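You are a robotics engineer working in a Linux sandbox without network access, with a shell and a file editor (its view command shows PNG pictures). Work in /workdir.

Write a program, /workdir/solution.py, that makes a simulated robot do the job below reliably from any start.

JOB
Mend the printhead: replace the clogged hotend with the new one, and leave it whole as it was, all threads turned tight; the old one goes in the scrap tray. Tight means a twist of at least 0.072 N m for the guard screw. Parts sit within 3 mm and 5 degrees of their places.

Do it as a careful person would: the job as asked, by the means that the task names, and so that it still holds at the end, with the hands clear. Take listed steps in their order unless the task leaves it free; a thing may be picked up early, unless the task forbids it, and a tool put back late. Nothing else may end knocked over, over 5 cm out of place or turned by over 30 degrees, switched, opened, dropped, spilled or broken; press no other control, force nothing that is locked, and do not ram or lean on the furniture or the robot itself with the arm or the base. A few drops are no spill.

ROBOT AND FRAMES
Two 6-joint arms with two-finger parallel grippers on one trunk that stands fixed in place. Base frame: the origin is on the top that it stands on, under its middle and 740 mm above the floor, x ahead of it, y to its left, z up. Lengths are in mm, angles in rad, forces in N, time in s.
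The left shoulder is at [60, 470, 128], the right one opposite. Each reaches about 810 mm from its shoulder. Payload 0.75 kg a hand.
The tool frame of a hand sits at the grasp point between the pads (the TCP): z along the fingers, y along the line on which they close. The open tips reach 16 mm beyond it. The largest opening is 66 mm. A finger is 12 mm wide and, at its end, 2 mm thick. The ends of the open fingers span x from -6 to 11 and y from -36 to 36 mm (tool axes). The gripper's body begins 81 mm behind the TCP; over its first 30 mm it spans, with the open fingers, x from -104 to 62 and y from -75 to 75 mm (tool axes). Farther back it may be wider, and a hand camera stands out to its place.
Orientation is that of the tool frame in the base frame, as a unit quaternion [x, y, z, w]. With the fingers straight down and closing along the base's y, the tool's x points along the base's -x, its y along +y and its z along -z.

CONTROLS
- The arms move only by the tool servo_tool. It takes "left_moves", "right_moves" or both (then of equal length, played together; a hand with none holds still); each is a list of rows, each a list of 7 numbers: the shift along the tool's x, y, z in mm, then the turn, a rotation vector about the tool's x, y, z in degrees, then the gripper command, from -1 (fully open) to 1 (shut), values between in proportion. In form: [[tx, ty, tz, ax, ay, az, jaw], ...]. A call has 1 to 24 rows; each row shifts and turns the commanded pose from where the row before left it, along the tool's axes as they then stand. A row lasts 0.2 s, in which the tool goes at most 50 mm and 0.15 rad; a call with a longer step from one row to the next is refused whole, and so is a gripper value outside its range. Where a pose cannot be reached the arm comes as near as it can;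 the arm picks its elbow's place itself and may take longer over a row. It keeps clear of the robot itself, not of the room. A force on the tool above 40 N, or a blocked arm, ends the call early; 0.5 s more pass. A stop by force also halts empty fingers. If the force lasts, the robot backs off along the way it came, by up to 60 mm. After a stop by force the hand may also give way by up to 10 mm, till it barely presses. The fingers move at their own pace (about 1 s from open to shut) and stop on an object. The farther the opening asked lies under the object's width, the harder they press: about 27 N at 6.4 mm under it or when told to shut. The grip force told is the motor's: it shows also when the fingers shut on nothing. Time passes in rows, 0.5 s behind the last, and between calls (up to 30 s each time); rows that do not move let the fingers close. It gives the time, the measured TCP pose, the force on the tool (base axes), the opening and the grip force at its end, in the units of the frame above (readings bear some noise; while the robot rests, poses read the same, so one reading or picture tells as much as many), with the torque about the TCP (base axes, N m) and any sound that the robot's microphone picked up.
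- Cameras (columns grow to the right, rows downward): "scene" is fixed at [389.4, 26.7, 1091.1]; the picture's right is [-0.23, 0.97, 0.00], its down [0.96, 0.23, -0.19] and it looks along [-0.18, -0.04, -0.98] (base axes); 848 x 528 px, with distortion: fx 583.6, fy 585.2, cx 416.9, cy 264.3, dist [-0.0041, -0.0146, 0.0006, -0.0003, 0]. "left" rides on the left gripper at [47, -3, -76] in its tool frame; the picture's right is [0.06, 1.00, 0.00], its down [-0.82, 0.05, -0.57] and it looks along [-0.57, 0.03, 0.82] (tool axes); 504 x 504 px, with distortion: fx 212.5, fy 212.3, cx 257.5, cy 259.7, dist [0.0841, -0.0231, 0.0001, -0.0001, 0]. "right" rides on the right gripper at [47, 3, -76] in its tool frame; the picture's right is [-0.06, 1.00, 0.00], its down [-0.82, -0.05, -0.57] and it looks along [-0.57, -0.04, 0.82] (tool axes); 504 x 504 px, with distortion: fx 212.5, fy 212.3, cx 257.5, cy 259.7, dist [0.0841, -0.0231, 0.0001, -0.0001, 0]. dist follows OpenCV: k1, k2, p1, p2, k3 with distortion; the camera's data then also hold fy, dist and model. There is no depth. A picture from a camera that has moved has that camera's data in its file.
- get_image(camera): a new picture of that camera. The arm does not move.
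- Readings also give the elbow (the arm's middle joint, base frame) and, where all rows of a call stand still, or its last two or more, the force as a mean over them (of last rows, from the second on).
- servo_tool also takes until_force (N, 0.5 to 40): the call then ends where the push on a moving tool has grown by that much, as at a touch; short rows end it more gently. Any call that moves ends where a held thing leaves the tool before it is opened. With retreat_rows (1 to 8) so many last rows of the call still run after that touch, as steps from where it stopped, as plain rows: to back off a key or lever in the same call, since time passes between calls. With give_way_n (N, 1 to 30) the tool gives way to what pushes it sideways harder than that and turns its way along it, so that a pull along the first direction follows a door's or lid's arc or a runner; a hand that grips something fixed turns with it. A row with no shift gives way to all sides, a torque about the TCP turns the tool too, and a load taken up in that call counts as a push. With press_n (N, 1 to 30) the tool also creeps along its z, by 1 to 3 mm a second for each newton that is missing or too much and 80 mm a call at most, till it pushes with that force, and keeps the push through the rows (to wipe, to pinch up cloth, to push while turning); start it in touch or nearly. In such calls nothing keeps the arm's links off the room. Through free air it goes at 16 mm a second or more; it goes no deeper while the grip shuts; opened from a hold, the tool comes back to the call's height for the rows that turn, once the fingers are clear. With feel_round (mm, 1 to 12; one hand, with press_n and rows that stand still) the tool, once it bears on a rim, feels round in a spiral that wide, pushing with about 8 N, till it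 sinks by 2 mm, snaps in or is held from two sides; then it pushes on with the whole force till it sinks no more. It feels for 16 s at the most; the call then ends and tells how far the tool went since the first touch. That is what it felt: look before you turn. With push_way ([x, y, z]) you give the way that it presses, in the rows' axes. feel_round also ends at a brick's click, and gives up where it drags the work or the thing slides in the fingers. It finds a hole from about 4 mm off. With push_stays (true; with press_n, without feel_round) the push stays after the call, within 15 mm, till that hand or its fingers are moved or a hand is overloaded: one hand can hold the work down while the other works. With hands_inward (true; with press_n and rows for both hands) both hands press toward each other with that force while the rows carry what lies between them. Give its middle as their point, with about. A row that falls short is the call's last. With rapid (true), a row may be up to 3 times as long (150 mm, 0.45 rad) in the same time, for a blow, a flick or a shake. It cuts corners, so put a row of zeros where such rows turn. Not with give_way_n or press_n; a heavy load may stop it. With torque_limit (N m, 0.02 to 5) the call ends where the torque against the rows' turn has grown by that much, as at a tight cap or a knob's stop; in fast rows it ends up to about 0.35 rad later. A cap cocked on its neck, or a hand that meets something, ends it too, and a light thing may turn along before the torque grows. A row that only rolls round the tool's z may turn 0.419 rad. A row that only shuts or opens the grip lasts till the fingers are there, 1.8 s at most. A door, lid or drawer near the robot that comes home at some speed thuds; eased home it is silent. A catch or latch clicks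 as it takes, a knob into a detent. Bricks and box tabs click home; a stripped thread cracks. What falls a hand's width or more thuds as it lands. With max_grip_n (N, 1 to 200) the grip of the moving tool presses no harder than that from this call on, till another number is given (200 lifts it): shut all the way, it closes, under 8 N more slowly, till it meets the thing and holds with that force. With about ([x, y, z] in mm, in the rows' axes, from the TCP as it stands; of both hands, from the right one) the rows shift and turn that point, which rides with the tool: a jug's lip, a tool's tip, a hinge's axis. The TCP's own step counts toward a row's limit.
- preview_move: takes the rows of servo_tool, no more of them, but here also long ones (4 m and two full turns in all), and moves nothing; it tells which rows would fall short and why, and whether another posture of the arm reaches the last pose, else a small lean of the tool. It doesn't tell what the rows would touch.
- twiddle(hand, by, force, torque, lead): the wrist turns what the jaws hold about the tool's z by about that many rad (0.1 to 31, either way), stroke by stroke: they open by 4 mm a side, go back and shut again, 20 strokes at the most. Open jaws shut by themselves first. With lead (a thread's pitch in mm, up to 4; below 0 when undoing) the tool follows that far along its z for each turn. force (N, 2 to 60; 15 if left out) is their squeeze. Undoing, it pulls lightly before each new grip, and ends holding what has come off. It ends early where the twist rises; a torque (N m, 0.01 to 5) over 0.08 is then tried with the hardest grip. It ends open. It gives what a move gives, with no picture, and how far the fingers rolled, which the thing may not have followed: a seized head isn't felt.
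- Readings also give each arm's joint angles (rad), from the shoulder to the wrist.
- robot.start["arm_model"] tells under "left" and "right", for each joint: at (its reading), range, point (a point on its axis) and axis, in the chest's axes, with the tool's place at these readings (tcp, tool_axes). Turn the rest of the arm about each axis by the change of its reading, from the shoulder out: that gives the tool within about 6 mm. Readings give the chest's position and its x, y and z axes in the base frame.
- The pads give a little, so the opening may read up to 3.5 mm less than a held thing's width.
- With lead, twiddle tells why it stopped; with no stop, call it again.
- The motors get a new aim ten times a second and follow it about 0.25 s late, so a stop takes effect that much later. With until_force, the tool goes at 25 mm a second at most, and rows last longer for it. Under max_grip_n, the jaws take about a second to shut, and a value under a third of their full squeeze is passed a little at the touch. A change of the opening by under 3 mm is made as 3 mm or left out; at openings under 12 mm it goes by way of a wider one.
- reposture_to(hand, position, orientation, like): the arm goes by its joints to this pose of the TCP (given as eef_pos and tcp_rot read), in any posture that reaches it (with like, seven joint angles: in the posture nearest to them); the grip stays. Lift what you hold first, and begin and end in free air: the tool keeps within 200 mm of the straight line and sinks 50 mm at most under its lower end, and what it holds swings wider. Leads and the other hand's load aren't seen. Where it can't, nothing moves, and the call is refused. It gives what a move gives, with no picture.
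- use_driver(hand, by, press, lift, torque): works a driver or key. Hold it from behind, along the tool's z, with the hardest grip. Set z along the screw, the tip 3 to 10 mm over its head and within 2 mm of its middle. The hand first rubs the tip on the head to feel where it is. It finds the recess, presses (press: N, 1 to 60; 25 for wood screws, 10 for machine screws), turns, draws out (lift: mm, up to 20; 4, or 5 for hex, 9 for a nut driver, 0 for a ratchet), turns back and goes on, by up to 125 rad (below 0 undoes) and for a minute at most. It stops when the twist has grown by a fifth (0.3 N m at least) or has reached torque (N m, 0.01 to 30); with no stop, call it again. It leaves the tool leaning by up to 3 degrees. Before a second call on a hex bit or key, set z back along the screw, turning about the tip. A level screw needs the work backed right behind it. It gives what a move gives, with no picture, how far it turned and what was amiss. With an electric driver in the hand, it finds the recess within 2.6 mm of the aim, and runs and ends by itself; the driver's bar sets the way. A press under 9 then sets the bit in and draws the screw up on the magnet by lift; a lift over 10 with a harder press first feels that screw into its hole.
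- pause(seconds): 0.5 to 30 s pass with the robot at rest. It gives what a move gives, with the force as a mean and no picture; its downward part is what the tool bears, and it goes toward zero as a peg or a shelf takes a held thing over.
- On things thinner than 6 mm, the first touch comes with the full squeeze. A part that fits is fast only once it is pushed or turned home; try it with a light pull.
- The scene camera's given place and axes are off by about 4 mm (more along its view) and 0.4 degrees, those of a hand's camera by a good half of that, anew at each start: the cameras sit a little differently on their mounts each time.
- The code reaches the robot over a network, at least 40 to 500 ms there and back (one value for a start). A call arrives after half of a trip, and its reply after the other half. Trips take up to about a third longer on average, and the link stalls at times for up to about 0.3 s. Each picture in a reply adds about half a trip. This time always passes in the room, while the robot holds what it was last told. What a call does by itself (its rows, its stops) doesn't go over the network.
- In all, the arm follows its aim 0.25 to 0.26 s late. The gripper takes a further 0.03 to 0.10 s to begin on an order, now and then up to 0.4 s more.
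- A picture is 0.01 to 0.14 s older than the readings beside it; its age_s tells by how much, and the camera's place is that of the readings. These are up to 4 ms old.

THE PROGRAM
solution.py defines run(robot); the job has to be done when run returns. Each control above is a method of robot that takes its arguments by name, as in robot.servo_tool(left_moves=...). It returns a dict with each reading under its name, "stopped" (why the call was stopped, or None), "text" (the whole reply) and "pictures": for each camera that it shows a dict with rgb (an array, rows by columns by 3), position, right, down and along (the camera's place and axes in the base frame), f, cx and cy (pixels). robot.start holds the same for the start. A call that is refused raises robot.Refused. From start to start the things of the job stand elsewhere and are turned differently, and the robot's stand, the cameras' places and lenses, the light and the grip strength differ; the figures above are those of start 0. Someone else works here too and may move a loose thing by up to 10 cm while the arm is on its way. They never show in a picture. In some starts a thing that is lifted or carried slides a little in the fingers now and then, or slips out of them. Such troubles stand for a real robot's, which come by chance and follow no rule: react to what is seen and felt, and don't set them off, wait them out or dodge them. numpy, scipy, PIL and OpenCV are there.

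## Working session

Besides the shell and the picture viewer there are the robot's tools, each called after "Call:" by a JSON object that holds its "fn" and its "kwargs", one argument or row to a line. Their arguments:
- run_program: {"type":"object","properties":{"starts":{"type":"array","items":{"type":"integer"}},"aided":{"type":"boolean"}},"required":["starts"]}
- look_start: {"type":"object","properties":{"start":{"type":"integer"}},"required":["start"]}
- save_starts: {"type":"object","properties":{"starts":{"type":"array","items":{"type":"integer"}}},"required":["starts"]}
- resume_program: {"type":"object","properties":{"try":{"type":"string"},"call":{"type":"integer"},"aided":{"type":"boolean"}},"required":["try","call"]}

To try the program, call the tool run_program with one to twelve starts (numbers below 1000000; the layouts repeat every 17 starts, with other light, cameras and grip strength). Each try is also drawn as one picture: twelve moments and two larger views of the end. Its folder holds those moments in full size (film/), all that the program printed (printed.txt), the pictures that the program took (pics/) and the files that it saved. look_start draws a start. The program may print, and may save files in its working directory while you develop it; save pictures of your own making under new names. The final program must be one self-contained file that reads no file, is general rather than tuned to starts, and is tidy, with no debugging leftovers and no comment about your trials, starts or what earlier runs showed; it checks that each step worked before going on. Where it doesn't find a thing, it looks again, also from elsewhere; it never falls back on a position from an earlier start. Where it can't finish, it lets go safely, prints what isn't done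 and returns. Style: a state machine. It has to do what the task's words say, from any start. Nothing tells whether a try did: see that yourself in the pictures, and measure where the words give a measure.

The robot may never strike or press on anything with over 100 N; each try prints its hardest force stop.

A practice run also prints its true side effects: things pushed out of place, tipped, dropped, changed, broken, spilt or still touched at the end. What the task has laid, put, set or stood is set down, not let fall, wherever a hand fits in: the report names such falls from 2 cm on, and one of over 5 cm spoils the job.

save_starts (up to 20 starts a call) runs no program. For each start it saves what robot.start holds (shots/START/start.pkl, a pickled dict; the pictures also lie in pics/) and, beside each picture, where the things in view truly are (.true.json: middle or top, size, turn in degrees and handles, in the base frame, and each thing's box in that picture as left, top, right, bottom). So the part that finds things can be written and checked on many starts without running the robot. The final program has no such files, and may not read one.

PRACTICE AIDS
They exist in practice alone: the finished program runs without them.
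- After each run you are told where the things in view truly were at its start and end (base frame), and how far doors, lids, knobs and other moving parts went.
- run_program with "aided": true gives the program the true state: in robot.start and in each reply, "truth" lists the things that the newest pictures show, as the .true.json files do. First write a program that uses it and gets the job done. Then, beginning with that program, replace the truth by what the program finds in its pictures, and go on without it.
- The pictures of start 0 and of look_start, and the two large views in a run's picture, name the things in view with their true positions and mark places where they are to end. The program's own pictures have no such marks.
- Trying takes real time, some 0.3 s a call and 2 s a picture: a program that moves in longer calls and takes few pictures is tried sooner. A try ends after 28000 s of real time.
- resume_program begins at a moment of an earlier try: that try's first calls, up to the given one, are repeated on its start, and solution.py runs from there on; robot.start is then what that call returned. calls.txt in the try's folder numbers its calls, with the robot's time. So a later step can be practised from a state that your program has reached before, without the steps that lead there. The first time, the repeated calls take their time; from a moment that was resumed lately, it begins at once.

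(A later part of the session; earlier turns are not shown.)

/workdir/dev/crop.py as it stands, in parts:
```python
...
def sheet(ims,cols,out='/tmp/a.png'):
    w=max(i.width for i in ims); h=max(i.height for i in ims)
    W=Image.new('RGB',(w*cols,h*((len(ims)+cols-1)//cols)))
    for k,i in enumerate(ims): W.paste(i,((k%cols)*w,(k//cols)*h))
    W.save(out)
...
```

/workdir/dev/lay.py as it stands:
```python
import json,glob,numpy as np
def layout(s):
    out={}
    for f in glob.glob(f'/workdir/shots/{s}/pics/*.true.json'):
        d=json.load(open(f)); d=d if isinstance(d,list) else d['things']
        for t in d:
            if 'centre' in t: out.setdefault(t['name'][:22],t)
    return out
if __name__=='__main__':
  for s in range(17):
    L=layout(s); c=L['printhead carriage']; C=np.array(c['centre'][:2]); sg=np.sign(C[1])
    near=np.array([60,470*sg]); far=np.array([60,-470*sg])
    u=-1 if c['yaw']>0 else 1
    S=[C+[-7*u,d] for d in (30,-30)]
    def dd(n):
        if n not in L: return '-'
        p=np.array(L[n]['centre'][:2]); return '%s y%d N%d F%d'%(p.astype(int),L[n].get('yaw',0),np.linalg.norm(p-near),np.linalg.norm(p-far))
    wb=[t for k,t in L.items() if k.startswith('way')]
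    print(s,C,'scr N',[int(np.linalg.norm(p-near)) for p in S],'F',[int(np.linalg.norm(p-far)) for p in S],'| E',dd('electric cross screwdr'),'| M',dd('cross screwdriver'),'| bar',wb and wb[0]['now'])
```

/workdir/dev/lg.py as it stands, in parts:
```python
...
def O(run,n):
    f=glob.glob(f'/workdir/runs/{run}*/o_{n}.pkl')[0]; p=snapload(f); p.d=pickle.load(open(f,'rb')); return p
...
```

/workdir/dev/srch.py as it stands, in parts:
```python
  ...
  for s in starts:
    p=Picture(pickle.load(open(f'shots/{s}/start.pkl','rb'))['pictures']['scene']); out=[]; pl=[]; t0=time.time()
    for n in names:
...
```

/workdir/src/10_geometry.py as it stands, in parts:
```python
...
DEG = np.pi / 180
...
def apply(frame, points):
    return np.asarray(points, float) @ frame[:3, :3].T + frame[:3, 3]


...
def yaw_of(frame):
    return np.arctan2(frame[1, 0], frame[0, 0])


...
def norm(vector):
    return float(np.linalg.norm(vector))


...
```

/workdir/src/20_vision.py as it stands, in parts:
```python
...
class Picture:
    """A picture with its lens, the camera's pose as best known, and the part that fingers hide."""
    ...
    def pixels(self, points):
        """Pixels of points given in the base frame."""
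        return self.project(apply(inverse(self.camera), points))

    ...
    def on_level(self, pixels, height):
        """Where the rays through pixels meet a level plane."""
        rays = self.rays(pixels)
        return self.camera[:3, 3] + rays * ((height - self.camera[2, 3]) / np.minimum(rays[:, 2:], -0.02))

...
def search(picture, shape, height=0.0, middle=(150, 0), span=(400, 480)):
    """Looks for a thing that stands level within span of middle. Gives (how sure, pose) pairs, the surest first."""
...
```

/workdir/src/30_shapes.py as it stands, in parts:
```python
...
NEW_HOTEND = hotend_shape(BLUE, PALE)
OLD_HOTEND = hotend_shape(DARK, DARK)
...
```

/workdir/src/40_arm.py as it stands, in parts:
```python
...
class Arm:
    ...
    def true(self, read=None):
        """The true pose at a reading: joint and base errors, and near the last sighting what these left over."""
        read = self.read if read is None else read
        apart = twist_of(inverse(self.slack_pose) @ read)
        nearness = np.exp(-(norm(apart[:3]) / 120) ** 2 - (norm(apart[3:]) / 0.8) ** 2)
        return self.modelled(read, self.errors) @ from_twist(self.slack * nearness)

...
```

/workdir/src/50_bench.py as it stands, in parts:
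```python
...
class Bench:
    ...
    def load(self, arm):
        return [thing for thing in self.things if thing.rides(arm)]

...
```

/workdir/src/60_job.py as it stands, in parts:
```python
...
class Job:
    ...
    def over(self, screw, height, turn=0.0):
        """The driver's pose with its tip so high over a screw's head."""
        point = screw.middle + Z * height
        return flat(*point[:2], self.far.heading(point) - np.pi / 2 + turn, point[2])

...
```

```bash
cd /workdir && cat dev/mk.sh dev/tr.sh dev/st.sh dev/ed.py dev/lg.py; ls dev; cat dev/dbg.py; cat dev/e37.py
```

```text
#!/bin/bash
# usage: mk.sh 'python expression for run(robot)' [extra files]
cd /workdir; e="$1"; shift; cat src/*.py dev/harness.py "$@" > solution.py; printf "\n\ndef run(robot):\n    $e\n" >> solution.py; python3 -m py_compile solution.py; python3 -m pyflakes solution.py 2>/dev/null | head
#!/bin/bash
# compact trace: tr.sh NNN[_startK] [from-pattern] [to-pattern]
sed -E 's/array//g; s/ +/ /g; s/\[ /[/g; s/ \]/]/g; s/:0\.([0-9][0-9])/\1/g; s/:1\.00/99/g; s/\.0([],])/\1/g; s/\. / /g; s/\.\]/]/g; s/np.float64//g; s/ screw0*\b//; s/\(.H., \(([^)]*)\)\)/H\1/g' /workdir/runs/$1*/trace.txt | sed -n "/${2:-.}/,${3:+/}${3:-\$}${3:+/}p"
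#!/bin/bash
# step summary
dev/tr.sh "$@" | grep -E '^===|->|##|!!' | cut -c1-170
import glob
def sub(f,a,b,n=1):
    f=glob.glob(f'/workdir/src/{f}*.py')[0] if f.isdigit() else f
    s=open(f).read(); assert a in s,(f,a); assert n==0 or s.count(a)==n,(f,a,s.count(a)); open(f,'w').write(s.replace(a,b))
def between(f,a,b,new):
    f=glob.glob(f'/workdir/src/{f}*.py')[0] if f.isdigit() else f
    s=open(f).read(); i=s.index(a); j=s.index(b,i+1) if b else len(s); open(f,'w').write(s[:i]+new+s[j:])
import pickle,sys,glob
sys.path.insert(0,'/workdir/dev')
from sn import *
def load(run): return pickle.load(open(glob.glob(f'/workdir/runs/{run}*/log.pkl')[0],'rb'))
def rd(r,s): return pose(r[s+'_eef_pos'],Rotation.from_quat(r[s+'_tcp_rot']).as_matrix())
def show(run,a,b,side,point=(0,0,0),names=()):
    for n,k,kw,r in load(run):
        if a<=n<=b and k!='get_image' and side+'_eef_pos' in r:
            mv=kw.get(side+'_moves'); q=np.delete(r[side+'_joint angles'],2)
            t=[(x.get('pivot') or x.get('centre')) for x in r.get('truth',[]) if any(m in x['name'] for m in names)]
            print(n,f"{r['clock']:.1f}",len(mv) if mv else '-',apply(rd(r,side),point).round(1),(q*1000).round().astype(int),np.round(r[side+'_contact_force']),r[side+'_opening'],r.get('heard') or '',*t)
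def O(run,n):
    f=glob.glob(f'/workdir/runs/{run}*/o_{n}.pkl')[0]; p=snapload(f); p.d=pickle.load(open(f,'rb')); return p
SH={'printhead':NEST,'carriage':CARRIAGE,'fan guard':GUARD,'fan duct':DUCT,'neck clamp':CLAMP,'clogged hotend':OLD_HOTEND,'new hotend':NEW_HOTEND,'small fan':FAN,'left guard screw':SCREW,'right guard screw':SCREW,'electric driver':DRIVER,'tool block':BLOCK,'scrap tray':TRAY,'leaflet':LEAFLET}
def ov(run,n,box=None,s=2,gamma=.7):
    p=O(run,n); return over(p,[(SH[k],p.d['placed'][k]) for k in p.d['drawn']],box,s,gamma)
def CK(run,n): return pickle.load(open(glob.glob(f'/workdir/runs/{run}*/ck_{n}.pkl')[0],'rb'))
class _R:
    start=pickle.load(open('/workdir/shots/2/start.pkl','rb'))
def cmds(run,ckn,a,b,side,point=(0,0,0),ckrun=None):
    d=CK(ckrun or run,ckn); arm=Arm(_R,side); arm.__dict__.update(d['arms'][side=='right']); c=arm.command; ql=arm.joints(arm.read)
    for n,k,kw,r in load(run):
        if n<=ckn: continue
        mv=kw.get(side+'_moves')
        if mv:
            for m in mv: c=c@pose(m[:3],np.array(m[3:6])*DEG)
            R=rd(r,side)
            if a<=n<=b:
                q=np.delete(r[side+'_joint angles'],2); qc=arm.joints(c)
                print(n,len(mv),'tip',apply(R,point).round(1),'q',(q*1000).round().astype(int),'c-q',((qc-q)*1000).round().astype(int),'dq',((q-ql)*1000).round().astype(int),np.round(r[side+'_contact_force']))
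            ql=np.delete(r[side+'_joint angles'],2)
            if r.get('stopped'): c=R
ba0.py
ba_f.py
base0.py
crop.py
dbg.py
dims.py
e1.py
e10.py
e11.py
e12.py
e13.py
e14.py
e15.py
e16.py
e17.py
e18.py
e19.py
e2.py
e20.py
e21.py
e22.py
e23.py
e24.py
e25.py
e26.py
e27.py
e28.py
e29.py
e3.py
e30.py
e31.py
e32.py
e33.py
e34.py
e35.py
e36.py
e37.py
e4.py
e5.py
e6.py
e7.py
e8.py
e9.py
ed.py
f_hot.py
harness.py
ik.py
kin.py
lay.py
lg.py
mk.sh
old
plot.py
sn.py
srch.py
st.sh
tr.sh
vis0.py
x.py


# ---- development helpers
import pickle as _pk, os as _os
np.set_printoptions(suppress=True, linewidth=200, precision=2)
_K = np.array([1, 1, 1, 1 / DEG, 1 / DEG, 1 / DEG])
class Tap:
    """Logs every call to log.pkl (pictures only by number)."""
    def __init__(s, r): s._r = r; s.start = r.start; s.Refused = r.Refused; s.log = []; s.n = 0
    def __getattr__(s, k):
        f = getattr(s._r, k)
        def g(**kw):
            r = f(**kw); s.n += 1
            s.log.append((s.n, k, kw, {a: b for a, b in r.items() if a != 'pictures'})); return r
        return g
    def save(s): _pk.dump(s.log, open('log.pkl', 'wb'))
def say(a, tag, H=np.eye(4)):
    T = inverse(H) @ a.true(); r = a.reply
    print(f'[{a.robot.n}] {tag}: t={r["clock"]:.0f} tip', apply(T, [0, 0, TIP]), 'z', T[:2, 2] / DEG, 'yaw %.1f' % (yaw_of(T) / DEG), 'F', a.force.round(1), 'Tz', r[a.side + '_ft_torque'][2], 'op', a.opening, r[a.side + '_gripper_force'], r['stopped'] or '', r.get('sound', ''))
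def overlay(pic, placed, name, z=2):
    im = cv2.resize(pic.rgb.astype('uint8'), None, fx=z, fy=z, interpolation=cv2.INTER_CUBIC)
    for rows, (sh, T) in zip(visible_edges(pic, placed), placed):
        for p in pic.project(apply(T, rows[:, :3])): cv2.circle(im, tuple(int(v) for v in np.round((p * z + (z - 1) / 2) * 16)), 14, (255, 0, 255), -1, cv2.LINE_AA, 4)
    cv2.imwrite(name, im[..., ::-1])
def ck(a, name):
    print('CK', name, a.robot.n)
    _pk.dump((a.robot.n, {k: v for k, v in a.__dict__.items() if k not in ('robot', 'reply')}), open(f'ck_{name}.pkl', 'wb'))
def restore(robot, run, name):
    import glob
    a = Arm.__new__(Arm); robot.n, d = _pk.load(open(glob.glob(f'/workdir/runs/{run}*/ck_{name}.pkl')[0], 'rb')); a.__dict__.update(d); a.robot = robot
    a.note(robot.start if a.side + '_eef_pos' in robot.start else robot.pause(seconds=0.5)); return a
def tt(j, name):
    return next((t for t in j.robot.truth if t['name'] == name), None)
def trial(j, part, catch, mode):
    arm = j.near; b = j.bench
    grasp = j.grasp_for(arm, part, part.pose, sorted(part.grasps, key=lambda grasp: abs(arm.joints(part.pose @ grasp)[5]) > 2.2))
    arm.move(shift(0, 0, 17) @ part.pose @ grasp, 14, opening=part.opening)
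    j.carriage.loosen(JOLTED); b.observe(arm, part)
    arm.settle(part.pose @ grasp, 0.6, 2, (0, 0, TIP))
    op = arm.grip(0); start = arm.pose; out = []
    posts = apply(j.carriage.pose, (POST_X, 0, 42)); R = j.carriage.pose[:3, :3]
    z0 = tt(j, part.name)['centre'][2]
    def go(steps): arm.follow([arm.joints(arm.reading_for(shift(0, 0, h) @ about(posts, pose(turn=R @ np.array(t) * DEG)) @ start)) for h, t in steps], touch=True)
    up = lambda: arm.pose[2, 3] - start[2, 3]
    try:
        for h in (catch + 4.5, catch + 9):
            if mode == 'R' or h > catch + 5: arm.move(shift(0, 0, h) @ start, 2.5, touch=True); out.append(f'{up():.1f}')
            for k in range(3):
                if up() > h - 2.3: break
                if mode == 'R':
                    ax = (X, Y, X)[k] * 3
                    go([(h, s * ax) for s in (1, 1, 1, -1, -1, -1) * 2 + (0, 0)])
                else:
                    hs = np.minimum(np.linspace(up(), up() + 2 * (h - up()), 14), h)
                    go([(z, 3 * np.array([np.sin(a), np.cos(a), 0])) for z, a in zip(hs, np.arange(14) * np.pi / 4)] + [(h, 0 * X)] * 2)
                out.append(f'{mode}{up():.1f}')
            arm.picture(); c, p = tt(j, 'printhead carriage'), tt(j, part.name)
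            out.append(f"[{p['centre'][2]-z0:.0f}t{p['tilt']}/c{c['centre'][2]-30:.0f}t{c['tilt']}]")
        arm.move(shift(0, 0, 1) @ start, 3, touch=True)
    except Trouble as e: out.append(str(e)[:70])
    arm.ease(); arm.grip(part.opening); arm.picture(); c, p = tt(j, 'printhead carriage'), tt(j, part.name)
    print(part.name[-5:], mode, ' '.join(out), '| end', p['centre'][2] - z0, c['tilt'])
    return c['tilt'] < 2
def body(j):
    arm = j.near
    for part, catch, n in ((j.duct, 1, 8), (j.clamp, 5, 8)):
        grasp = j.grasp_for(arm, part, part.pose, sorted(part.grasps, key=lambda grasp: abs(arm.joints(part.pose @ grasp)[5]) > 2.2))
        j.bench.travel(arm, shift(0, 0, 45) @ part.pose @ grasp, part.opening); j.bench.observe(arm)
        for k in range(n):
            for mode in 'RP':
                if not trial(j, part, catch, mode): return
        if part is j.duct: j.duct_off()
```

```bash
cd /workdir && cat dev/harness.py; cat dev/sn.py; cat dev/crop.py; ls runs | tail -8; ls runs/059_start2 | head -30; ls runs/059_start2/pics | head; ls shots/2 shots/2/pics
```

```text
# ---- development harness
import pickle as _pk, glob as _glob, time as _time, traceback as _tb
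np.set_printoptions(suppress=True, linewidth=220, precision=2)
_K = np.array([1, 1, 1, 1 / DEG, 1 / DEG, 1 / DEG])
from builtins import print
_LOG = open('trace.txt', 'w')
def T(*a): print(*a, file=_LOG, flush=True)
class Tap:
    def __init__(s, r): s._r = r; s.start = r.start; s.Refused = r.Refused; s.log = []; s.n = 0; s.truth = {}; s.clock = 0
    def __getattr__(s, k):
        f = getattr(s._r, k)
        def g(**kw):
            r = f(**kw); s.n += 1; s.clock = r.get('clock', s.clock)
            if 'truth' in r: s.truth = r['truth']
            if r.get('heard') or r.get('stopped'): T(f'[{s.n}] !!', r.get('heard'), r.get('stopped'))
            s.log.append((s.n, k, kw, {a: b for a, b in r.items() if a not in ('pictures', 'text')})); return r
        return g
_TRUE = {'fan guard': ('fan guard', (-26, 0, 53.5)), 'fan duct': ('fan duct', (-26, 0, 29)), 'neck clamp': ('neck clamp', (-7, 0, 34.5)), 'new hotend': ('new hotend', (-32, 0, 23)),
         'clogged hotend': ('clogged hotend', (-32, 0, 23)), 'carriage': ('printhead carriage', (0, 0, 30)), 'electric driver': ('electric cross screwdriver shaft', (0, 0, 0)),
         'tool block': ('tool block', (0, 42.5, 35)), 'scrap tray': ('scrap tray', (0, 0, 13)), 'small fan': ('small fan', (-29, 0, 49))}
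def tru(job, th):
    n, p = _TRUE.get(th.name, (None, None))
    for t in job.robot.truth or []:
        if t['name'] == n and ('pivot' if 'shaft' in n else 'centre') in t:
            c = np.array(t['pivot' if 'shaft' in n else 'centre'], float)
            return f' est{apply(th.pose, p).round(1)} true{c} y{(yaw_of(th.pose)/DEG-90+180)%360-180:.1f}/{t.get("yaw")} t{tilt_of(th.pose)/DEG:.1f}/{t.get("tilt", t.get("axis"))}'
    return ''
def scr(job): return [(t['centre'], t['yaw'], t['tilt']) for t in job.robot.truth or [] if t['name'] == 'guard screw']
def dump(job):
    ref = lambda o: None if o is None else ('arm', o.side) if isinstance(o, Arm) else ('thing', o.name)
    return dict(n=job.robot.n, near=job.near.side, arms=[{k: v for k, v in a.__dict__.items() if k not in ('robot', 'reply', 'other')} for a in job.arms],
                things={t.name: dict(on=ref(t.on), place=t.place, doubt=t.doubt, state=getattr(t, 'state', None)) for t in job.bench.all},
                job={k: v for k, v in job.__dict__.items() if k in ('bar', 'bar_as_found', 'driver_home')}, room=job.room and job.room.map, scene=job.bench.scene_change)
def undump(job, d, reply):
    job.robot.n = d['n']; arms = {a.side: a for a in job.arms}; th = {t.name: t for t in job.bench.all}
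    for a, v in zip(job.arms, d['arms']):
        a.__dict__.update(v); a.trim = np.zeros(3); a.robot = job.robot
        if reply:
            a.note(reply); assert norm(a.read[:3, 3] - v['read'][:3, 3]) < 5, 'replay differs from the checkpoint'
    job.near = arms[d['near']]; job.far = [a for a in job.arms if a is not job.near][0]
    for n, v in d['things'].items():
        t = th[n]; t.place, t.doubt = v['place'], v['doubt']; t.on = v['on'] and (arms if v['on'][0] == 'arm' else th)[v['on'][1]]
        if v['state']: t.state = v['state']
    job.__dict__.update(d['job']); job.room = Room.__new__(Room); job.room.map = d['room']; job.bench.scene_change = d['scene']
def ck(job, name):
    T(f'=== {name} call {job.robot.n} t={job.robot.clock:.0f}'); _pk.dump(dump(job), open(f'ck_{job.robot.n}.pkl', 'wb'))
def instrument(job, stop=None):
    global print
    if getattr(print, '__name__', '') != 'both':
        plain = print
        def both(*a, file=None, **k):
            plain(*a, file=file, **k)
            if file is None: plain(f'[{job.robot.n}] ##', *a, file=_LOG, flush=True)
        print = both
    b = job.bench; obs = b.observe
    def observe(arm, *subjects, picture=None, **kw):
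        picture = picture or arm.picture(); before = arm.pose; d0 = dump(job); n0 = len(arm.sightings); s0 = arm.slack
        sh = obs(arm, *subjects, picture=picture, **kw); n = job.robot.n
        _pk.dump(dict(rgb=picture.rgb.astype('uint8'), clear=picture.clear > 0, focal=picture.focal, centre=picture.centre, dist=picture.dist, cam=arm.pose @ arm.mount, cam0=picture.camera,
                      tool=arm.pose, read=arm.read, truth=job.robot.truth, side=arm.side, before=d0, subjects=[s.name for s in subjects], kw=kw,
                      placed={t.name: t.pose for t in b.things}, drawn=[t.name for t in sh]), open(f'o_{n}.pkl', 'wb'))
        T(f'[{n}] obs {arm.side[0]}', (twist_of(inverse(before) @ arm.pose) * _K).round(1) if arm.slack is not s0 else '-', ' '.join(f'{t.name.split()[-1][:5]}:{v:.2f}' for t, v in sh.items()), *[tru(job, s) for s in subjects], *[('H', apply(inverse(job.carriage.pose), s.pose[:3, 3] if s is job.driver else s.middle).round(1)) for s in subjects if norm(s.middle - job.nest.middle) < 250], *([scr(job)] if any(isinstance(s, Screw) for s in subjects) else []))
        return sh
    b.observe = observe; sp = b.spot
    def spot(thing, *a, **kw):
        r = sp(thing, *a, **kw); T(f'[{job.robot.n}] spot', thing.name, r and (thing.pose[:2, 3].round(), round(yaw_of(thing.pose) / DEG)), tru(job, thing) if r else ''); return r
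    b.spot = spot
    for name in [k for k in vars(Job) if not k.startswith('_') and callable(vars(Job)[k]) and k not in ('run', 'over', 'raised', 'attempt', 'on_guides', 'carriage_lifted', 'grasp_for', 'check_hold', 'read_bar')]:
        def wrapd(f=getattr(job, name), name=name):
            def g(*a, **kw):
                if f.__func__.__code__.co_argcount == 1 and name not in ('map_room', 'look_round', 'draw_bit', 'inspect_screws'): ck(job, name)
                else: T(f'[{job.robot.n}] t={job.robot.clock:.0f} >', name, *[getattr(x, 'name', getattr(x, 'side', '')) for x in a])
                if name == stop: raise SystemExit
                r = f(*a, **kw)
                if name in ('set_bit', 'run_driver', 'draw_bit', 'draw_off', 'lower'): T('   ->', name, r, *([scr(job)] if a and a[0] is job.guard or name == 'draw_bit' else []), *(['bit %.1f' % job.bit_height] if 'bit' in name or 'driver' in name else []))
                if name == 'inspect_screws': T('   ->', [(round(s.height, 1), s.state) for s in job.screws], scr(job))
                return r
            return g
        setattr(job, name, wrapd())
def begin(robot, resume=None, stop=None):
    robot = Tap(robot)
    if resume:
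        run_, call = resume; folder = _glob.glob(f'/workdir/runs/{run_}*')[0]; d = _pk.load(open(f'{folder}/ck_{call}.pkl', 'rb'))
        reply = robot.start if 'left_eef_pos' in robot.start else robot._r.pause(seconds=0.5)
        robot.start = _pk.load(open(f'{folder}/start.pkl' if _glob.glob(f'{folder}/start.pkl') else f'/workdir/shots/{folder.split("start")[-1]}/start.pkl', 'rb')); _pk.dump(robot.start, open('start.pkl', 'wb')); job = Job(robot); undump(job, d, reply)
        if reply is not robot._r.start: robot.n += 1
    else: job = Job(robot); _pk.dump(robot.start, open('start.pkl', 'wb'))
    instrument(job, stop); return job
def harness(robot, body, resume=None, stop=None):
    job = begin(robot, resume, stop)
    try: body(job)
    except SystemExit: print('stopped')
    except BaseException: _tb.print_exc(limit=-3); T(_tb.format_exc())
    finally: ck(job, 'end'); _pk.dump(job.robot.log, open('log.pkl', 'wb')); print('t', job.robot.clock, 'calls', job.robot.n)
import pickle,sys,glob
sys.path.insert(0,'/workdir/dev')
for f in sorted(glob.glob('/workdir/src/*.py')): exec(open(f).read())
from crop import crop,sheet
np.set_printoptions(suppress=True,linewidth=200,precision=2)
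def snapload(f):
    d=pickle.load(open(f,'rb')); p=Picture.__new__(Picture); p.rgb=d['rgb'].astype(np.float32); p.log=np.log(cv2.GaussianBlur(p.rgb,(0,0),0.8)+8)
    p.camera=d['cam']; p.focal=d['focal']; p.centre=d['centre']; p.dist=d['dist']; p.clear=d['clear'].astype(np.float32); p.tool=d['tool']; p.read=d['read']; p.truth=d['truth']; return p
def on_plane(p,px,F,axis,val):
    """pixel -> point in frame F on the plane coordinate[axis]=val"""
    o=apply(inverse(F),p.camera[:3,3]); r=p.rays(px)@F[:3,:3]
    return o+r*((val-o[axis])/r[:,axis:axis+1])
def rectify(p,F,axis,val,a0,a1,b0,b1,s=5,gamma=.7,tick=10):
    """orthophoto of the plane axis=val in frame F; other two axes span a0..a1 (right), b0..b1 (up)"""
    from PIL import Image,ImageDraw
    A=np.arange(a0,a1,1/s)+.5/s; B=np.arange(b1,b0,-1/s)-.5/s; g=np.zeros((len(B),len(A),3)); o=[k for k in range(3) if k!=axis]
    g[...,o[0]]=A[None]; g[...,o[1]]=B[:,None]; g[...,axis]=val
    px=p.pixels(apply(F,g)).astype(np.float32); im=cv2.remap(p.rgb,px[...,0],px[...,1],cv2.INTER_CUBIC)
    im=Image.fromarray((255*(np.clip(im,0,255)/255)**gamma).astype('uint8')); d=ImageDraw.Draw(im)
    for x in range(int(np.ceil(a0/tick))*tick,int(a1),tick):
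        d.text(((x-a0)*s-6,0),str(x),fill='cyan')
        for y in range(int(np.ceil(b0/tick))*tick,int(b1),tick): d.rectangle([(x-a0)*s-1,(b1-y)*s-1,(x-a0)*s,(b1-y)*s],fill='cyan')
    for y in range(int(np.ceil(b0/tick))*tick,int(b1),tick): d.text((0,(b1-y)*s-5),str(y),fill='cyan')
    return im
H2=flat(188,70)
def fixcam(p,H=H2,shapes=None,verbose=True):
    shapes=shapes or [NEST,CARRIAGE]; C=p.camera
    sc=lambda x:[(s,inverse(C@from_twist(x))@H) for s in shapes]
    f=Fit(p,sc,[3,3,3,.015,.015,.015],(8,6,4,3,2,1.5)); p.camera=C@from_twist(f.x)
    if verbose: print(f.x*[1,1,1,57,57,57],f.spread*[1,1,1,57,57,57],f.hits,f.shown)
    return p
def over(p,placed,box=None,s=2,gamma=.7):
    from PIL import Image
    box=box or (0,0,p.rgb.shape[1],p.rgb.shape[0]); x0,y0,x1,y1=box
    im=np.array(crop(p.rgb.astype('uint8'),*box,s,gamma,False))
    pl=[(sh,inverse(p.camera)@T) for sh,T in placed]
    for rows,(sh,T) in zip(visible_edges(p,pl),pl):
        if not len(rows): continue
        spot,nrm,found=find_steps(p,T,rows,2); found=found>.12; px=p.project(apply(T,rows[:,:3]))
        ok=found&(np.abs(((px-spot)*nrm).sum(1))<0.8)
        for q,g in zip(px,ok): cv2.circle(im,tuple(int(v) for v in np.round(((q-(x0,y0))*s+(s-1)/2)*16)),18,(0,255,255) if g else (255,0,255),-1,cv2.LINE_AA,4)
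    return Image.fromarray(im)
def L(n): return snapload(glob.glob(f'/workdir/runs/{n[:3]}*/s_{n[3:]}.pkl')[0])
import sys
from PIL import Image, ImageDraw
import numpy as np
def crop(f,x0,y0,x1,y1,s,gamma=1.0,grid=True):
    im=Image.open(f).convert('RGB') if isinstance(f,str) else Image.fromarray(f)
    im=im.crop((x0,y0,x1,y1)).resize((int((x1-x0)*s),int((y1-y0)*s)),Image.BICUBIC)
    im=Image.fromarray((255*(np.array(im)/255.)**gamma).astype('uint8'))
    if grid:
        d=ImageDraw.Draw(im); st=20 if x1-x0<300 else 50
        for x in range((x0//st+1)*st,x1,st): d.line([((x-x0+.5)*s,0),((x-x0+.5)*s,6)],fill='cyan'); d.text(((x-x0)*s-6,7),str(x),fill='cyan')
        for y in range((y0//st+1)*st,y1,st): d.line([(0,(y-y0+.5)*s),(6,(y-y0+.5)*s)],fill='cyan'); d.text((8,(y-y0)*s-4),str(y),fill='cyan')
    return im
def sheet(ims,cols,out='/tmp/a.png'):
    w=max(i.width for i in ims); h=max(i.height for i in ims)
    W=Image.new('RGB',(w*cols,h*((len(ims)+cols-1)//cols)))
    for k,i in enumerate(ims): W.paste(i,((k%cols)*w,(k//cols)*h))
    W.save(out)
if __name__=='__main__':
    a=sys.argv; crop(a[1],*map(int,a[2:6]),float(a[6]),float(a[7]) if len(a)>7 else 1).save('/tmp/a.png')
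055_start2
056_start2
057_start2
058_start2
059_start1
059_start2
060_start1
061_start1
calls.txt
ck_0.pkl
ck_123.pkl
ck_140.pkl
ck_167.pkl
ck_191.pkl
ck_215.pkl
ck_318.pkl
ck_327.pkl
ck_33.pkl
ck_423.pkl
ck_435.pkl
ck_444.pkl
ck_447.pkl
ck_456.pkl
ck_461.pkl
ck_470.pkl
ck_473.pkl
ck_482.pkl
ck_487.pkl
ck_496.pkl
ck_499.pkl
ck_510.pkl
ck_8.pkl
film
film.png
log.pkl
o_102.pkl
o_105.pkl
o_109.pkl
000_left.json
000_left.png
000_right.json
000_right.png
000_scene.json
000_scene.png
007_scene.json
007_scene.png
008_scene.json
008_scene.png
shots/2:
pics
start.pkl

shots/2/pics:
000_left.json
000_left.png
000_left.true.json
000_right.json
000_right.png
000_right.true.json
000_scene.json
000_scene.png
000_scene.true.json
```

```bash
cd /workdir && ls runs/059_start2/pics | grep png | tr '\n' ' ' | cut -c1-900; echo; cat runs/059_start2/pics/008_scene.json | head -c 700; echo; python3 -c "
import json
for t in json.load(open('shots/2/pics/000_scene.true.json')): print(t if not isinstance(t,dict) else {k:v for k,v in t.items() if k in('name','centre','size','yaw')})
" | cut -c1-200; dev/tr.sh 059_start2 | grep spot | head -24 | cut -c1-150
```

```text
000_left.png 000_right.png 000_scene.png 007_scene.png 008_scene.png 009_left.png 010_right.png 013_left.png 015_left.png 017_left.png 021_left.png 023_left.png 027_right.png 029_right.png 032_right.png 034_right.png 037_right.png 039_left.png 040_scene.png 043_right.png 045_right.png 056_right.png 059_right.png 063_left.png 067_left.png 072_left.png 076_left.png 080_left.png 082_right.png 084_left.png 088_left.png 092_left.png 097_left.png 109_left.png 111_right.png 115_right.png 118_left.png 122_left.png 125_left.png 130_left.png 143_left.png 145_right.png 147_right.png 148_right.png 162_right.png 164_left.png 168_left.png 169_right.png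 170_scene.png 172_left.png 174_left.png 179_left.png 182_left.png 184_left.png 186_left.png 193_left.png 196_left.png 198_left.png 205_left.png 209_left.png 211_left.png 213_left.png 220_left.png 222_left.png 224_left.png 231_left.png 235_left.png 237_l

{"position": [-210.9, -168.7, 991.1], "right": [0.2442, -0.9697, 0.0], "down": [-0.91, -0.2291, -0.3457], "along": [0.3352, 0.0844, -0.9384], "f": 560.5, "cx": 416.9, "cy": 264.3, "fy": 562.0, "dist": [-0.0041, -0.0146, 0.0006, -0.0003, 0], "model": "radial", "age_s": 0.016}
time_s
things
[5] spot printhead (([192., 82]), 0) 
[8] spot leaflet (([393., 100]), 6) 
[8] spot tool block (([251., -178]), -21) est[265.9 -138.2 35] true[261 -151 35] y-111.0/-111.0 t0.0/0
[8] spot electric driver (([251., -178]), 159) est[250.5 -177.9 6] true[246 -191 6] y68.8/None t0.0/[0.01, 0, 1]
[8] spot scrap tray (([66., -305]), -91) est[65.8 -304.6 13] true[68 -275 13] y178.9/-90.0 t0.0/0
[8] spot new hotend (([127., 85]), -112) est[139.2 115 11] true[41 -123 11] y158.2/-133.0 t0.0/0
[33] spot new hotend (([110., 63]), -110) est[120.5 92.8 11] true[41 -123 11] y160.1/-133.0 t0.0/0
[33] spot electric driver (([246., -188]), 159) 
[33] spot tool block (([248., -186]), -21) est[263.4 -146.6 35] true[261 -151 35] y-110.7/-111.0 t0.0/0
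[33] spot scrap tray (([71., -277]), -90) est[71.4 -277.2 13] true[68 -275 13] y-179.6/-90.0 t0.0/0
[33] spot leaflet (([387., 78]), 8) 
[158] t=237 > free_spot left fan guard 
[183] t=270 > free_spot left fan duct 
[207] t=301 > free_spot left neck clamp 
[327] spot new hotend False 
[327] spot neck clamp (([38., 142]), -44) est[32.8 147 5.8] true[35 147 5] y-134.3/-135.0 t0.1/0
[327] spot fan duct (([237., 208]), 1) est[210.8 207.6 19.3] true[213 205 19] y-89.3/-90.0 t0.2/0
[327] spot fan guard (([148., 225]), 1) est[121.7 224.2 3.4] true[124 222 3] y-89.1/-90.0 t0.2/0
[327] spot electric driver (([248., -189]), -19) est[247.9 -189 6.4] true[247 -191 6] y-108.8/None t1.8/[-0.03, 0, 1]
[327] spot tool block (([247., -190]), -21) est[261.9 -149.8 35.7] true[261 -151 35] y-110.8/-111.0 t0.4/0
[327] spot scrap tray (([73., -272]), -89) est[73.5 -271.5 13] true[68 -275 13] y-178.7/-90.0 t0.0/0
[327] spot leaflet (([559., 303]), -83) 
[414] t=527 > free_spot left clogged hotend 
[426] spot clogged hotend False 
```

View /workdir/runs/059_start2/pics/008_scene.png

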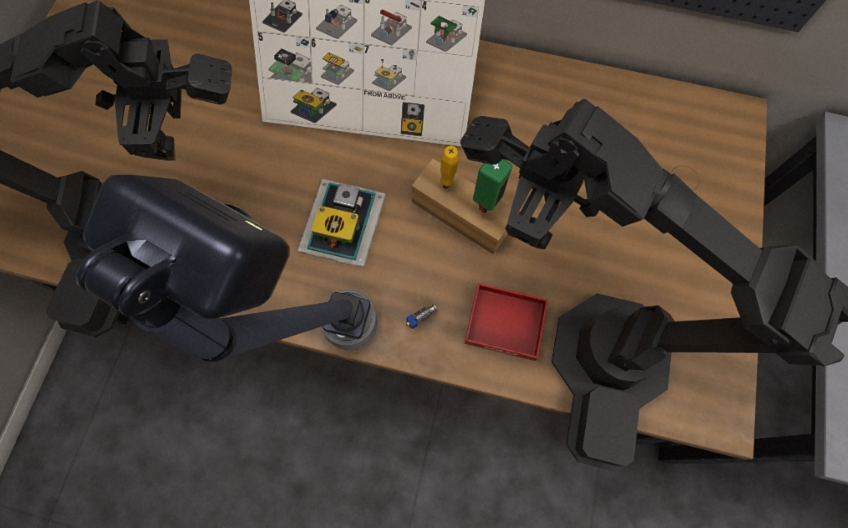

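```bash
cd /workdir && cat > /tmp/t1.py <<'E'
import sys,json; sys.path.insert(0,'dev')
from lg import *
T0=(-0.2,-0.8,1.0)
for s in range(17):
    st=pickle.load(open(f'shots/{s}/start.pkl','rb'))
    tr={}
    for c in ('scene','left','right'):
        for t in json.load(open(f'shots/{s}/pics/000_{c}.true.json'))['things']: tr.setdefault(t['name'],t)
    out=[]
    for c in ('scene','left','right'):
        p=Picture(st['pictures'][c]); t=p.log@T0; t-=np.median(t)
        n,lab,stt,cen=cv2.connectedComponentsWithStats(np.uint8(t>0.55))
        bl=sorted([(t[lab==k].max(),stt[k,4],cen[k]) for k in range(1,n)],key=lambda b:-b[0])[:3]
        out.append(c[0]+' '+' '.join(f'{b[0]:.2f}/{b[1]}@{p.on_level([b[2]],16)[0,:2].round().astype(int)}' for b in bl))
    h=tr.get('new hotend'); print(s,h and (h['centre'],h['yaw']),' | '.join(out).replace('[ ','[').replace('  ',' '))
E
python3 /tmp/t1.py
```

```text
0 ([114.0, -13.0, 11.0], 167.0) s 0.78/55@[117  9] | l | r 
1 ([149.0, -201.0, 11.0], -4.0) s 1.15/96@[ -2 -1211] 0.96/159@[ 114 -1221] 0.73/25@[ 175 -1554] | l 0.70/73@[694 190] 0.67/38@[1000 -25] 0.66/46@[348 239] | r 
2 ([41.0, -123.0, 11.0], -133.0) s 0.77/57@[31 -98] | l 0.64/27@[752 216] 0.60/7@[960 105] 0.60/16@[395 200] | r 
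3 ([200.0, 10.0, 11.0], 134.0) s 1.03/50@[211 1146] 0.97/127@[100 1160] 0.77/150@[216 16] | l 0.83/359@[213 20] | r 0.70/77@[216 16]
4 ([107.0, 31.0, 11.0], 20.0) s 1.00/224@[ 31 -1073] 0.79/85@[102 26] 0.59/18@[229 340] | l 0.67/38@[496 205] 0.58/13@[228 323] | r 
5 ([142.0, -125.0, 11.0], 83.0) s 0.84/87@[172 -131] 0.56/4@[636 165] | l 0.66/37@[848 212] 0.62/19@[1148  76] 0.60/13@[410 189] | r 
6 ([216.0, -60.0, 11.0], -126.0) s 1.05/108@[ -20 -1197] 1.02/200@[ 95 -1214] 0.82/136@[203 -48] | l 0.76/100@[221 -72] 0.64/29@[619 13] 0.59/10@[819 -158] | r 0.80/57@[201 -53] 0.61/29@[321 123] 0.61/17@[798 354]
7 ([111.0, -82.0, 11.0], 61.0) s 0.83/111@[131 -92] 0.60/14@[370 232] | l 0.67/44@[738 308] 0.64/24@[1008 196] 0.60/28@[349 238] | r 
8 ([220.0, -10.0, 11.0], 38.0) s 0.78/44@[225 -22] | l 0.60/23@[323 315] | r 
9 ([234.0, -46.0, 11.0], -57.0) s 0.99/44@[ 62 -1285] 0.98/119@[ 180 -1304] 0.79/105@[235 -69] | l 0.92/416@[216 -53] 0.69/58@[797 -36] 0.62/21@[383 142] | r 0.82/227@[199 -43] 0.57/8@[360 186]
10 ([274.0, -41.0, 11.0], -100.0) s 1.18/105@[ 41 -1283] 1.01/197@[ 156 -1294] 0.78/163@[262 -50] | l 0.84/626@[238 -51] 0.69/50@[893 -112] 0.61/23@[391 109] | r 0.87/484@[247 -31]
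11 ([158.0, -55.0, 11.0], 68.0) s 1.13/90@[ -20 -1180] 1.00/180@[ 93 -1196] 0.78/50@[184 -61] | l 0.69/60@[764 249] 0.63/24@[1119  93] 0.62/32@[343 212] | r 
12 ([287.0, -5.0, 11.0], 114.0) s 0.75/47@[302  1] | l 0.85/173@[303 19] 0.68/17@[748 59] 0.60/7@[890 -108] | r 0.86/181@[303 15]
13 ([212.0, -53.0, 11.0], 108.0) s 0.81/113@[227 -46] 0.56/1@[373 202] | l 0.71/55@[765 106] 0.69/46@[1068 -151] 0.59/12@[364 188] | r 0.88/565@[227 -31]
14 ([202.0, -132.0, 11.0], 109.0) s 0.80/79@[222 -133] | l 0.72/55@[808 93] 0.64/24@[1144 -125] 0.62/23@[378 155] | r 0.89/389@[218 -112]
15 ([99.0, -88.0, 11.0], -178.0) s 1.14/107@[ 60 -1275] 0.96/199@[ 176 -1286] 0.83/170@[109 -82] | l 0.67/35@[786 -19] 0.59/8@[1040 -225] 0.58/12@[397 88] | r 0.64/33@[704 280] 0.62/22@[380 94]
16 ([235.0, 4.0, 11.0], 115.0) s 0.77/55@[245  7] | l 0.69/48@[316 92] | r 
```

```bash
cd /workdir && cat dev/srch.py; cat > /tmp/t2.py <<'E'
import sys,json,time; sys.path.insert(0,'dev')
from lg import *
NEW_HOTEND.tint=(-0.2,-0.8,1.0)
for s in range(17):
    st=pickle.load(open(f'shots/{s}/start.pkl','rb'))
    tr={}
    for c in ('scene','left','right'):
        for t in json.load(open(f'shots/{s}/pics/000_{c}.true.json'))['things']: tr.setdefault(t['name'],t)
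    h=tr['new hotend']; out=[]
    for c in ('scene','left','right'):
        p=Picture(st['pictures'][c]); f=search(p,NEW_HOTEND,-12)
        out.append(c[0]+' '+' '.join(f"{a:.2f}/{norm(apply(F,(-32,0,23))[:2]-h['centre'][:2]):.0f}/{(yaw_of(F)/DEG-90-h['yaw']+180)%360-180:.0f}" for a,F in f[:3]))
    print(s,' | '.join(out))
E
time python3 /tmp/t2.py
```

```text
exec(open('/workdir/dev/sn.py').read())
from lay import layout
import time
def true_pose(s,name):
    T=layout(s); 
    key={'PRINTHEAD':'printhead carriage','DRIVER':'electric cross screwdr','BLOCK':'tool block','TRAY':'scrap tray','NEW_HOTEND':'new hotend','SCREW_BLOCK':'screw block'}.get(name)
    if key not in T: return None
    t=T[key]; F=flat(*t['centre'][:2],(t['yaw']+90)*DEG)
    return F@shift(32) if name=='NEW_HOTEND' else F@shift(0,-42.5) if name=='BLOCK' else F
if __name__=='__main__':
  starts=eval(sys.argv[1]); names=sys.argv[2:] or 'PRINTHEAD DRIVER BLOCK TRAY NEW_HOTEND SCREW_BLOCK LEAFLET'.split(); ims=[]
  for s in starts:
    p=Picture(pickle.load(open(f'shots/{s}/start.pkl','rb'))['pictures']['scene']); out=[]; pl=[]; t0=time.time()
    for n in names:
        f=search(p,globals()[n],{'DRIVER':6,'NEW_HOTEND':-12}.get(n,0)); T=true_pose(s,n); q,P=f[0]; m=globals()[n].mark
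        second=max([g for g,Q in f if norm(apply(Q,m)-apply(P,m))>40]+[0])
        pl.append((globals()[n],P))
        out.append(f'{n[:5]} {q:.2f}/{second:.2f} '+('%3d %4d'%(norm(P[:2,3]-T[:2,3]),wrap(yaw_of(P)-yaw_of(T))/DEG) if T is not None else '(%d %d %d)'%(*P[:2,3],yaw_of(P)/DEG)))
    print(s,' | '.join(out),'%.1fs'%(time.time()-t0)); ims.append(over(p,pl,None,.6))
  sheet(ims,3)
0 s 0.57/4/5 0.53/40/-160 0.53/4/13 | l 0.22/487/-143 0.20/494/-144 0.19/494/-143 | r 0.20/359/179 0.20/352/-2 0.19/357/-176
1 s 0.59/36/-37 0.58/58/-164 0.57/33/-31 | l 0.32/489/-104 0.29/497/40 0.28/497/39 | r 0.30/334/-59 0.30/334/-28 0.27/334/-63
2 s 0.61/45/169 0.59/45/178 0.55/46/175 | l 0.43/481/-13 0.40/484/176 0.40/487/167 | r 0.58/301/-139 0.58/301/-138 0.58/301/-137
3 s 0.60/3/-12 0.59/3/-14 0.57/2/-15 | l 0.66/3/1 0.59/36/-180 0.59/36/179 | r 0.28/14/-36 0.26/38/144 0.26/11/-24
4 s 0.62/22/-165 0.61/22/-167 0.60/22/-169 | l 0.51/432/-159 0.47/434/-154 0.45/433/-149 | r 0.28/546/97 0.28/545/95 0.26/551/105
5 s 0.63/13/-11 0.59/13/-13 0.57/15/14 | l 0.34/430/-133 0.33/430/-135 0.33/428/-129 | r 0.42/294/-82 0.36/279/97 0.34/279/97
6 s 0.76/5/-0 0.75/5/1 0.72/7/4 | l 0.34/168/-89 0.32/197/16 0.32/199/22 | r 0.30/199/-141 0.30/228/100 0.29/206/-135
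7 s 0.73/4/-0 0.71/4/-3 0.65/42/179 | l 0.44/389/28 0.44/390/26 0.38/418/-70 | r 0.32/231/-155 0.26/285/-97 0.26/230/-157
8 s 0.69/5/-5 0.67/5/-17 0.64/5/-19 | l 0.32/320/143 0.30/338/-149 0.29/323/94 | r 0.26/472/173 0.21/427/-46 0.19/428/-51
9 s 0.80/25/1 0.79/25/1 0.77/26/-0 | l 0.44/234/-105 0.38/232/-111 0.37/237/-97 | r 0.75/23/-3 0.73/23/-2 0.69/23/-2
10 s 0.77/17/-1 0.75/18/-7 0.73/17/-7 | l 0.88/55/175 0.88/55/174 0.69/24/-4 | r 0.62/47/-172 0.62/11/4 0.44/15/18
11 s 0.73/6/0 0.71/6/0 0.69/6/1 | l 0.39/327/161 0.36/317/21 0.30/338/-104 | r 0.27/235/-179 0.27/249/154 0.26/227/-20
12 s 0.69/3/-6 0.67/2/-6 0.65/38/167 | l 0.75/15/-4 0.73/45/176 0.64/10/-3 | r 0.68/11/7 0.67/11/8 0.65/15/-8
13 s 0.63/2/9 0.63/3/10 0.62/3/10 | l 0.38/282/138 0.31/291/145 0.29/291/179 | r 0.51/44/180 0.47/44/178 0.47/44/178
14 s 0.69/5/-7 0.67/6/-2 0.63/4/-9 | l 0.44/331/99 0.31/348/-71 0.31/350/-82 | r 0.78/17/-6 0.71/15/-1 0.71/16/-5
15 s 0.59/19/8 0.56/22/15 0.55/22/16 | l 0.40/350/28 0.33/366/81 0.32/348/23 | r 0.58/200/-88 0.54/200/-89 0.54/200/-87
16 s 0.73/8/1 0.73/8/0 0.71/8/-8 | l 0.29/105/32 0.29/142/-133 0.28/142/-170 | r 0.33/323/-19 0.31/323/-18 0.31/324/-12
real	0m49.199s
user	0m49.312s
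sys	0m0.088s
```

```bash
cd /workdir && dev/tr.sh 059_start2 '=== old_out' | grep -v 'spot [^c]' | grep -E 'obs|===|##|> [a-z]' | sed -n '1,12p;100,150p' | cut -c1-210
```

```text
=== old_out call 215 t=312
[215] t=312 > map_room
[220] t=316 > remove clogged hotend
[220] t=316 > take left clogged hotend 
[222] obs l [-0.7 -0.8 -0.1 0.2 -0.1 0] print88 carri94 hoten64
[224] obs l [-0.1 -0.2 0.1 0 0.1 -0] print92 carri97 hoten58 est[155.6 72.3 22.5] true[157 70 23] y-89.5/-90.0 t0.1/0 H[-51.6, -0.1, 27.6]
[230] t=329 > draw_off clogged hotend
[232] obs l [0.1 0.1 0.2 0 0 0] print92 carri96 hoten65 est[155.5 71.8 25.2] true[157 69 28] y-89.9/-91.0 t3.3/0 H[-51.1, -0.2, 31.9]
[232] obs l [-0 0 0 0 0 0] print92 carri88 hoten33 est[156.2 70.2 28] true[157 69 28] y-89.2/-91.0 t0.1/0 H[-50.7, -2.1, 33.8]
[233] t=332 > let_go left clogged hotend carriage
 -> draw_off False
[236] t=335 > take left clogged hotend 
[398] t=511 > take left clogged hotend 
[400] obs l [-0.3 -0.1 -0.1 -0 0 -0] print93 carri94 hoten67
[402] obs l [0.2 -0.1 -0.1 0 -0 0] print87 carri94 hoten62 est[155.8 72.4 22.5] true[157 70 23] y-89.8/-91.0 t0.2/0 H[-51.4, 0.2, 27.7]
[408] t=521 > draw_off clogged hotend
[410] obs l [0.1 -0 0.2 0.1 -0 0.1] print93 carri96 hoten53 est[155.7 73.9 28.4] true[157 71 31] y-87.8/-91.0 t1.8/0 H[-51 , 0.9, 34.4]
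[410] obs l [0 0 -0 0 -0 -0] print94 carri77 hoten22 est[156 72.5 30.2] true[157 71 31] y-89.9/-91.0 t0.1/0 H[-50.8, 0 , 35.8]
[412] obs l [0 0.1 -0 0.1 -0 -0] print91 carri90 hoten54 est[155.6 74.3 30.5] true[157 71 34] y-87.5/-91.0 t2.7/0 H[-51 , 1.3, 36.7]
[412] obs l [0 0 0 0 -0 0] print91 carri78 hoten23 est[155.6 74.2 31.4] true[157 71 34] y-87.8/-91.0 t1.8/0 H[-51 , 1.4, 37.4]
[414] obs l [0.1 0.1 -0.3 -0.1 -0 -0] print84 carri88 hoten48 est[154.8 73.3 72.7] true[156 71 77] y-89.4/-91.0 t2.7/0 H[-52.3, 1.1, 78.4]
[414] obs l [0 -0 -0 -0 -0 -0] print88 carri62 hoten52 est[156.8 86 71] true[156 71 77] y-89.8/-91.0 t17.7/0 H[-49.6, 12.4, 78.5]
 -> draw_off True
[414] t=527 > hand_over clogged hotend left right 
[414] t=527 > lay left clogged hotend 
[416] obs l - hoten61 est[174.6 -49.3 54.5] true[176 -53 59] y-42.6/-46.0 t0.8/3 H[-27.3, -135.9, 59.8]
[416] obs l - hoten58 est[174.3 -48.9 58] true[176 -53 59] y-41.0/-46.0 t3.2/3 H[-27.4, -136.2, 62]
[419] t=534 > let_go left clogged hotend 
[423] obs l - hoten71 est[176.6 -52.6 10.2] true[177 -55 11] y-47.2/-48.0 t0.2/0 H[-26.5, -138.3, 15.2]
=== scrap call 423 t=538
[424] t=542 > take right clogged hotend
[426] obs r - hoten61 est[176.3 -53.7 8.9] true[177 -55 11] y-47.3/-48.0 t0.1/0 H[-26.9, -139.3, 13.9]
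[428] obs r - hoten63 est[176.1 -53.4 8.5] true[177 -55 11] y-47.4/-48.0 t0.2/0 H[-27.1, -139 , 13.5]
[434] obs r - hoten59 est[176.2 -56.7 47.8] true[177 -59 51] y-47.8/-48.0 t1.0/0 H[-27.1, -142.1, 53]
[434] obs r - hoten58 est[175.9 -55.9 55.7] true[177 -59 51] y-44.6/-48.0 t10.6/0 H[-25.6, -141.8, 63.7]
[435] ## Trouble: stopped in row 1 (right hand): the held thing left the tool; the commanded pose is now the measured one
=== recover call 435 t=555
[437] t=557 > back_off left
[438] t=558 > back_off right
[439] t=559 > look_round
=== scrap call 444 t=563
[445] t=572 > take right clogged hotend
[447] obs r [0.9 -0.7 -0.2 0 0.1 0.1] print78 carri65 hoten36 est[164.4 -53.5 11] true[169 -42 11] y160.2/160.0 t0.0/95 H[-17.8, -107.5, 15.9]
[447] ## Trouble: the clogged hotend is not where it was
=== recover call 447 t=575
[449] t=578 > back_off left
[450] t=579 > back_off right
[451] t=580 > look_round
=== scrap call 456 t=584
[457] t=593 > take right clogged hotend
[459] obs r [-0.3 -0.2 0.3 -0 0 -0] print69 carri68 hoten63 est[168.1 -42.6 7.7] true[169 -42 11] y-19.9/160.0 t0.2/95 H[-27.4, -133.2, 12.5]
[459] obs r [-0.3 -0.2 0.8 -0.1 -0.3 -0] print72 carri70 hoten28 est[167.7 -43 11] true[169 -42 11] y-19.9/160.0 t0.0/95 H[-27.9, -133.6, 15.9]
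[461] obs r [-0 -0 -0 -0 -0.1 0] print80 carri74 hoten23 est[168.1 -42.6 7.7] true[169 -42 11] y-19.9/160.0 t0.2/95 H[-27.6, -133.2, 12.6]
[461] obs r [-0 0.1 0 0 -0 0] print80 carri74 hoten48 est[165.9 -48.2 11.6] true[169 -42 11] y160.9/160.0 t0.2/95 H[-16.5, -102 , 16.5]
[461] ## Trouble: the clogged hotend is not where it was
=== recover call 461 t=598
[463] t=602 > back_off left
[464] t=603 > back_off right
[465] t=604 > look_round
=== scrap call 470 t=608
[471] t=616 > take right clogged hotend
[473] obs r [0.2 -0.1 -0.1 -0.1 -0 0] print73 carri73 hoten38 est[170.6 -35.9 11] true[169 -42 11] y-16.9/160.0 t0.0/95 H[-24.1, -126.8, 16]
[473] ## Trouble: the clogged hotend is not where it was
```

```bash
cd /workdir && python3 - <<'E'
import sys; sys.path.insert(0,'dev')
from lg import *
ims=[]
for n in (224,410,416,423,428,461):
    p=O('059_start2',n); c=p.pixels(apply(p.d['placed']['clogged hotend'],[(-32,0,23)]))[0].astype(int)
    box=(c[0]-80,c[1]-85,c[0]+80,c[1]+75)
    ims.append(over(p,[(OLD_HOTEND,p.d['placed']['clogged hotend'])],box,3,.6))
sheet(ims,3)
E
```

```text
(no output)
```

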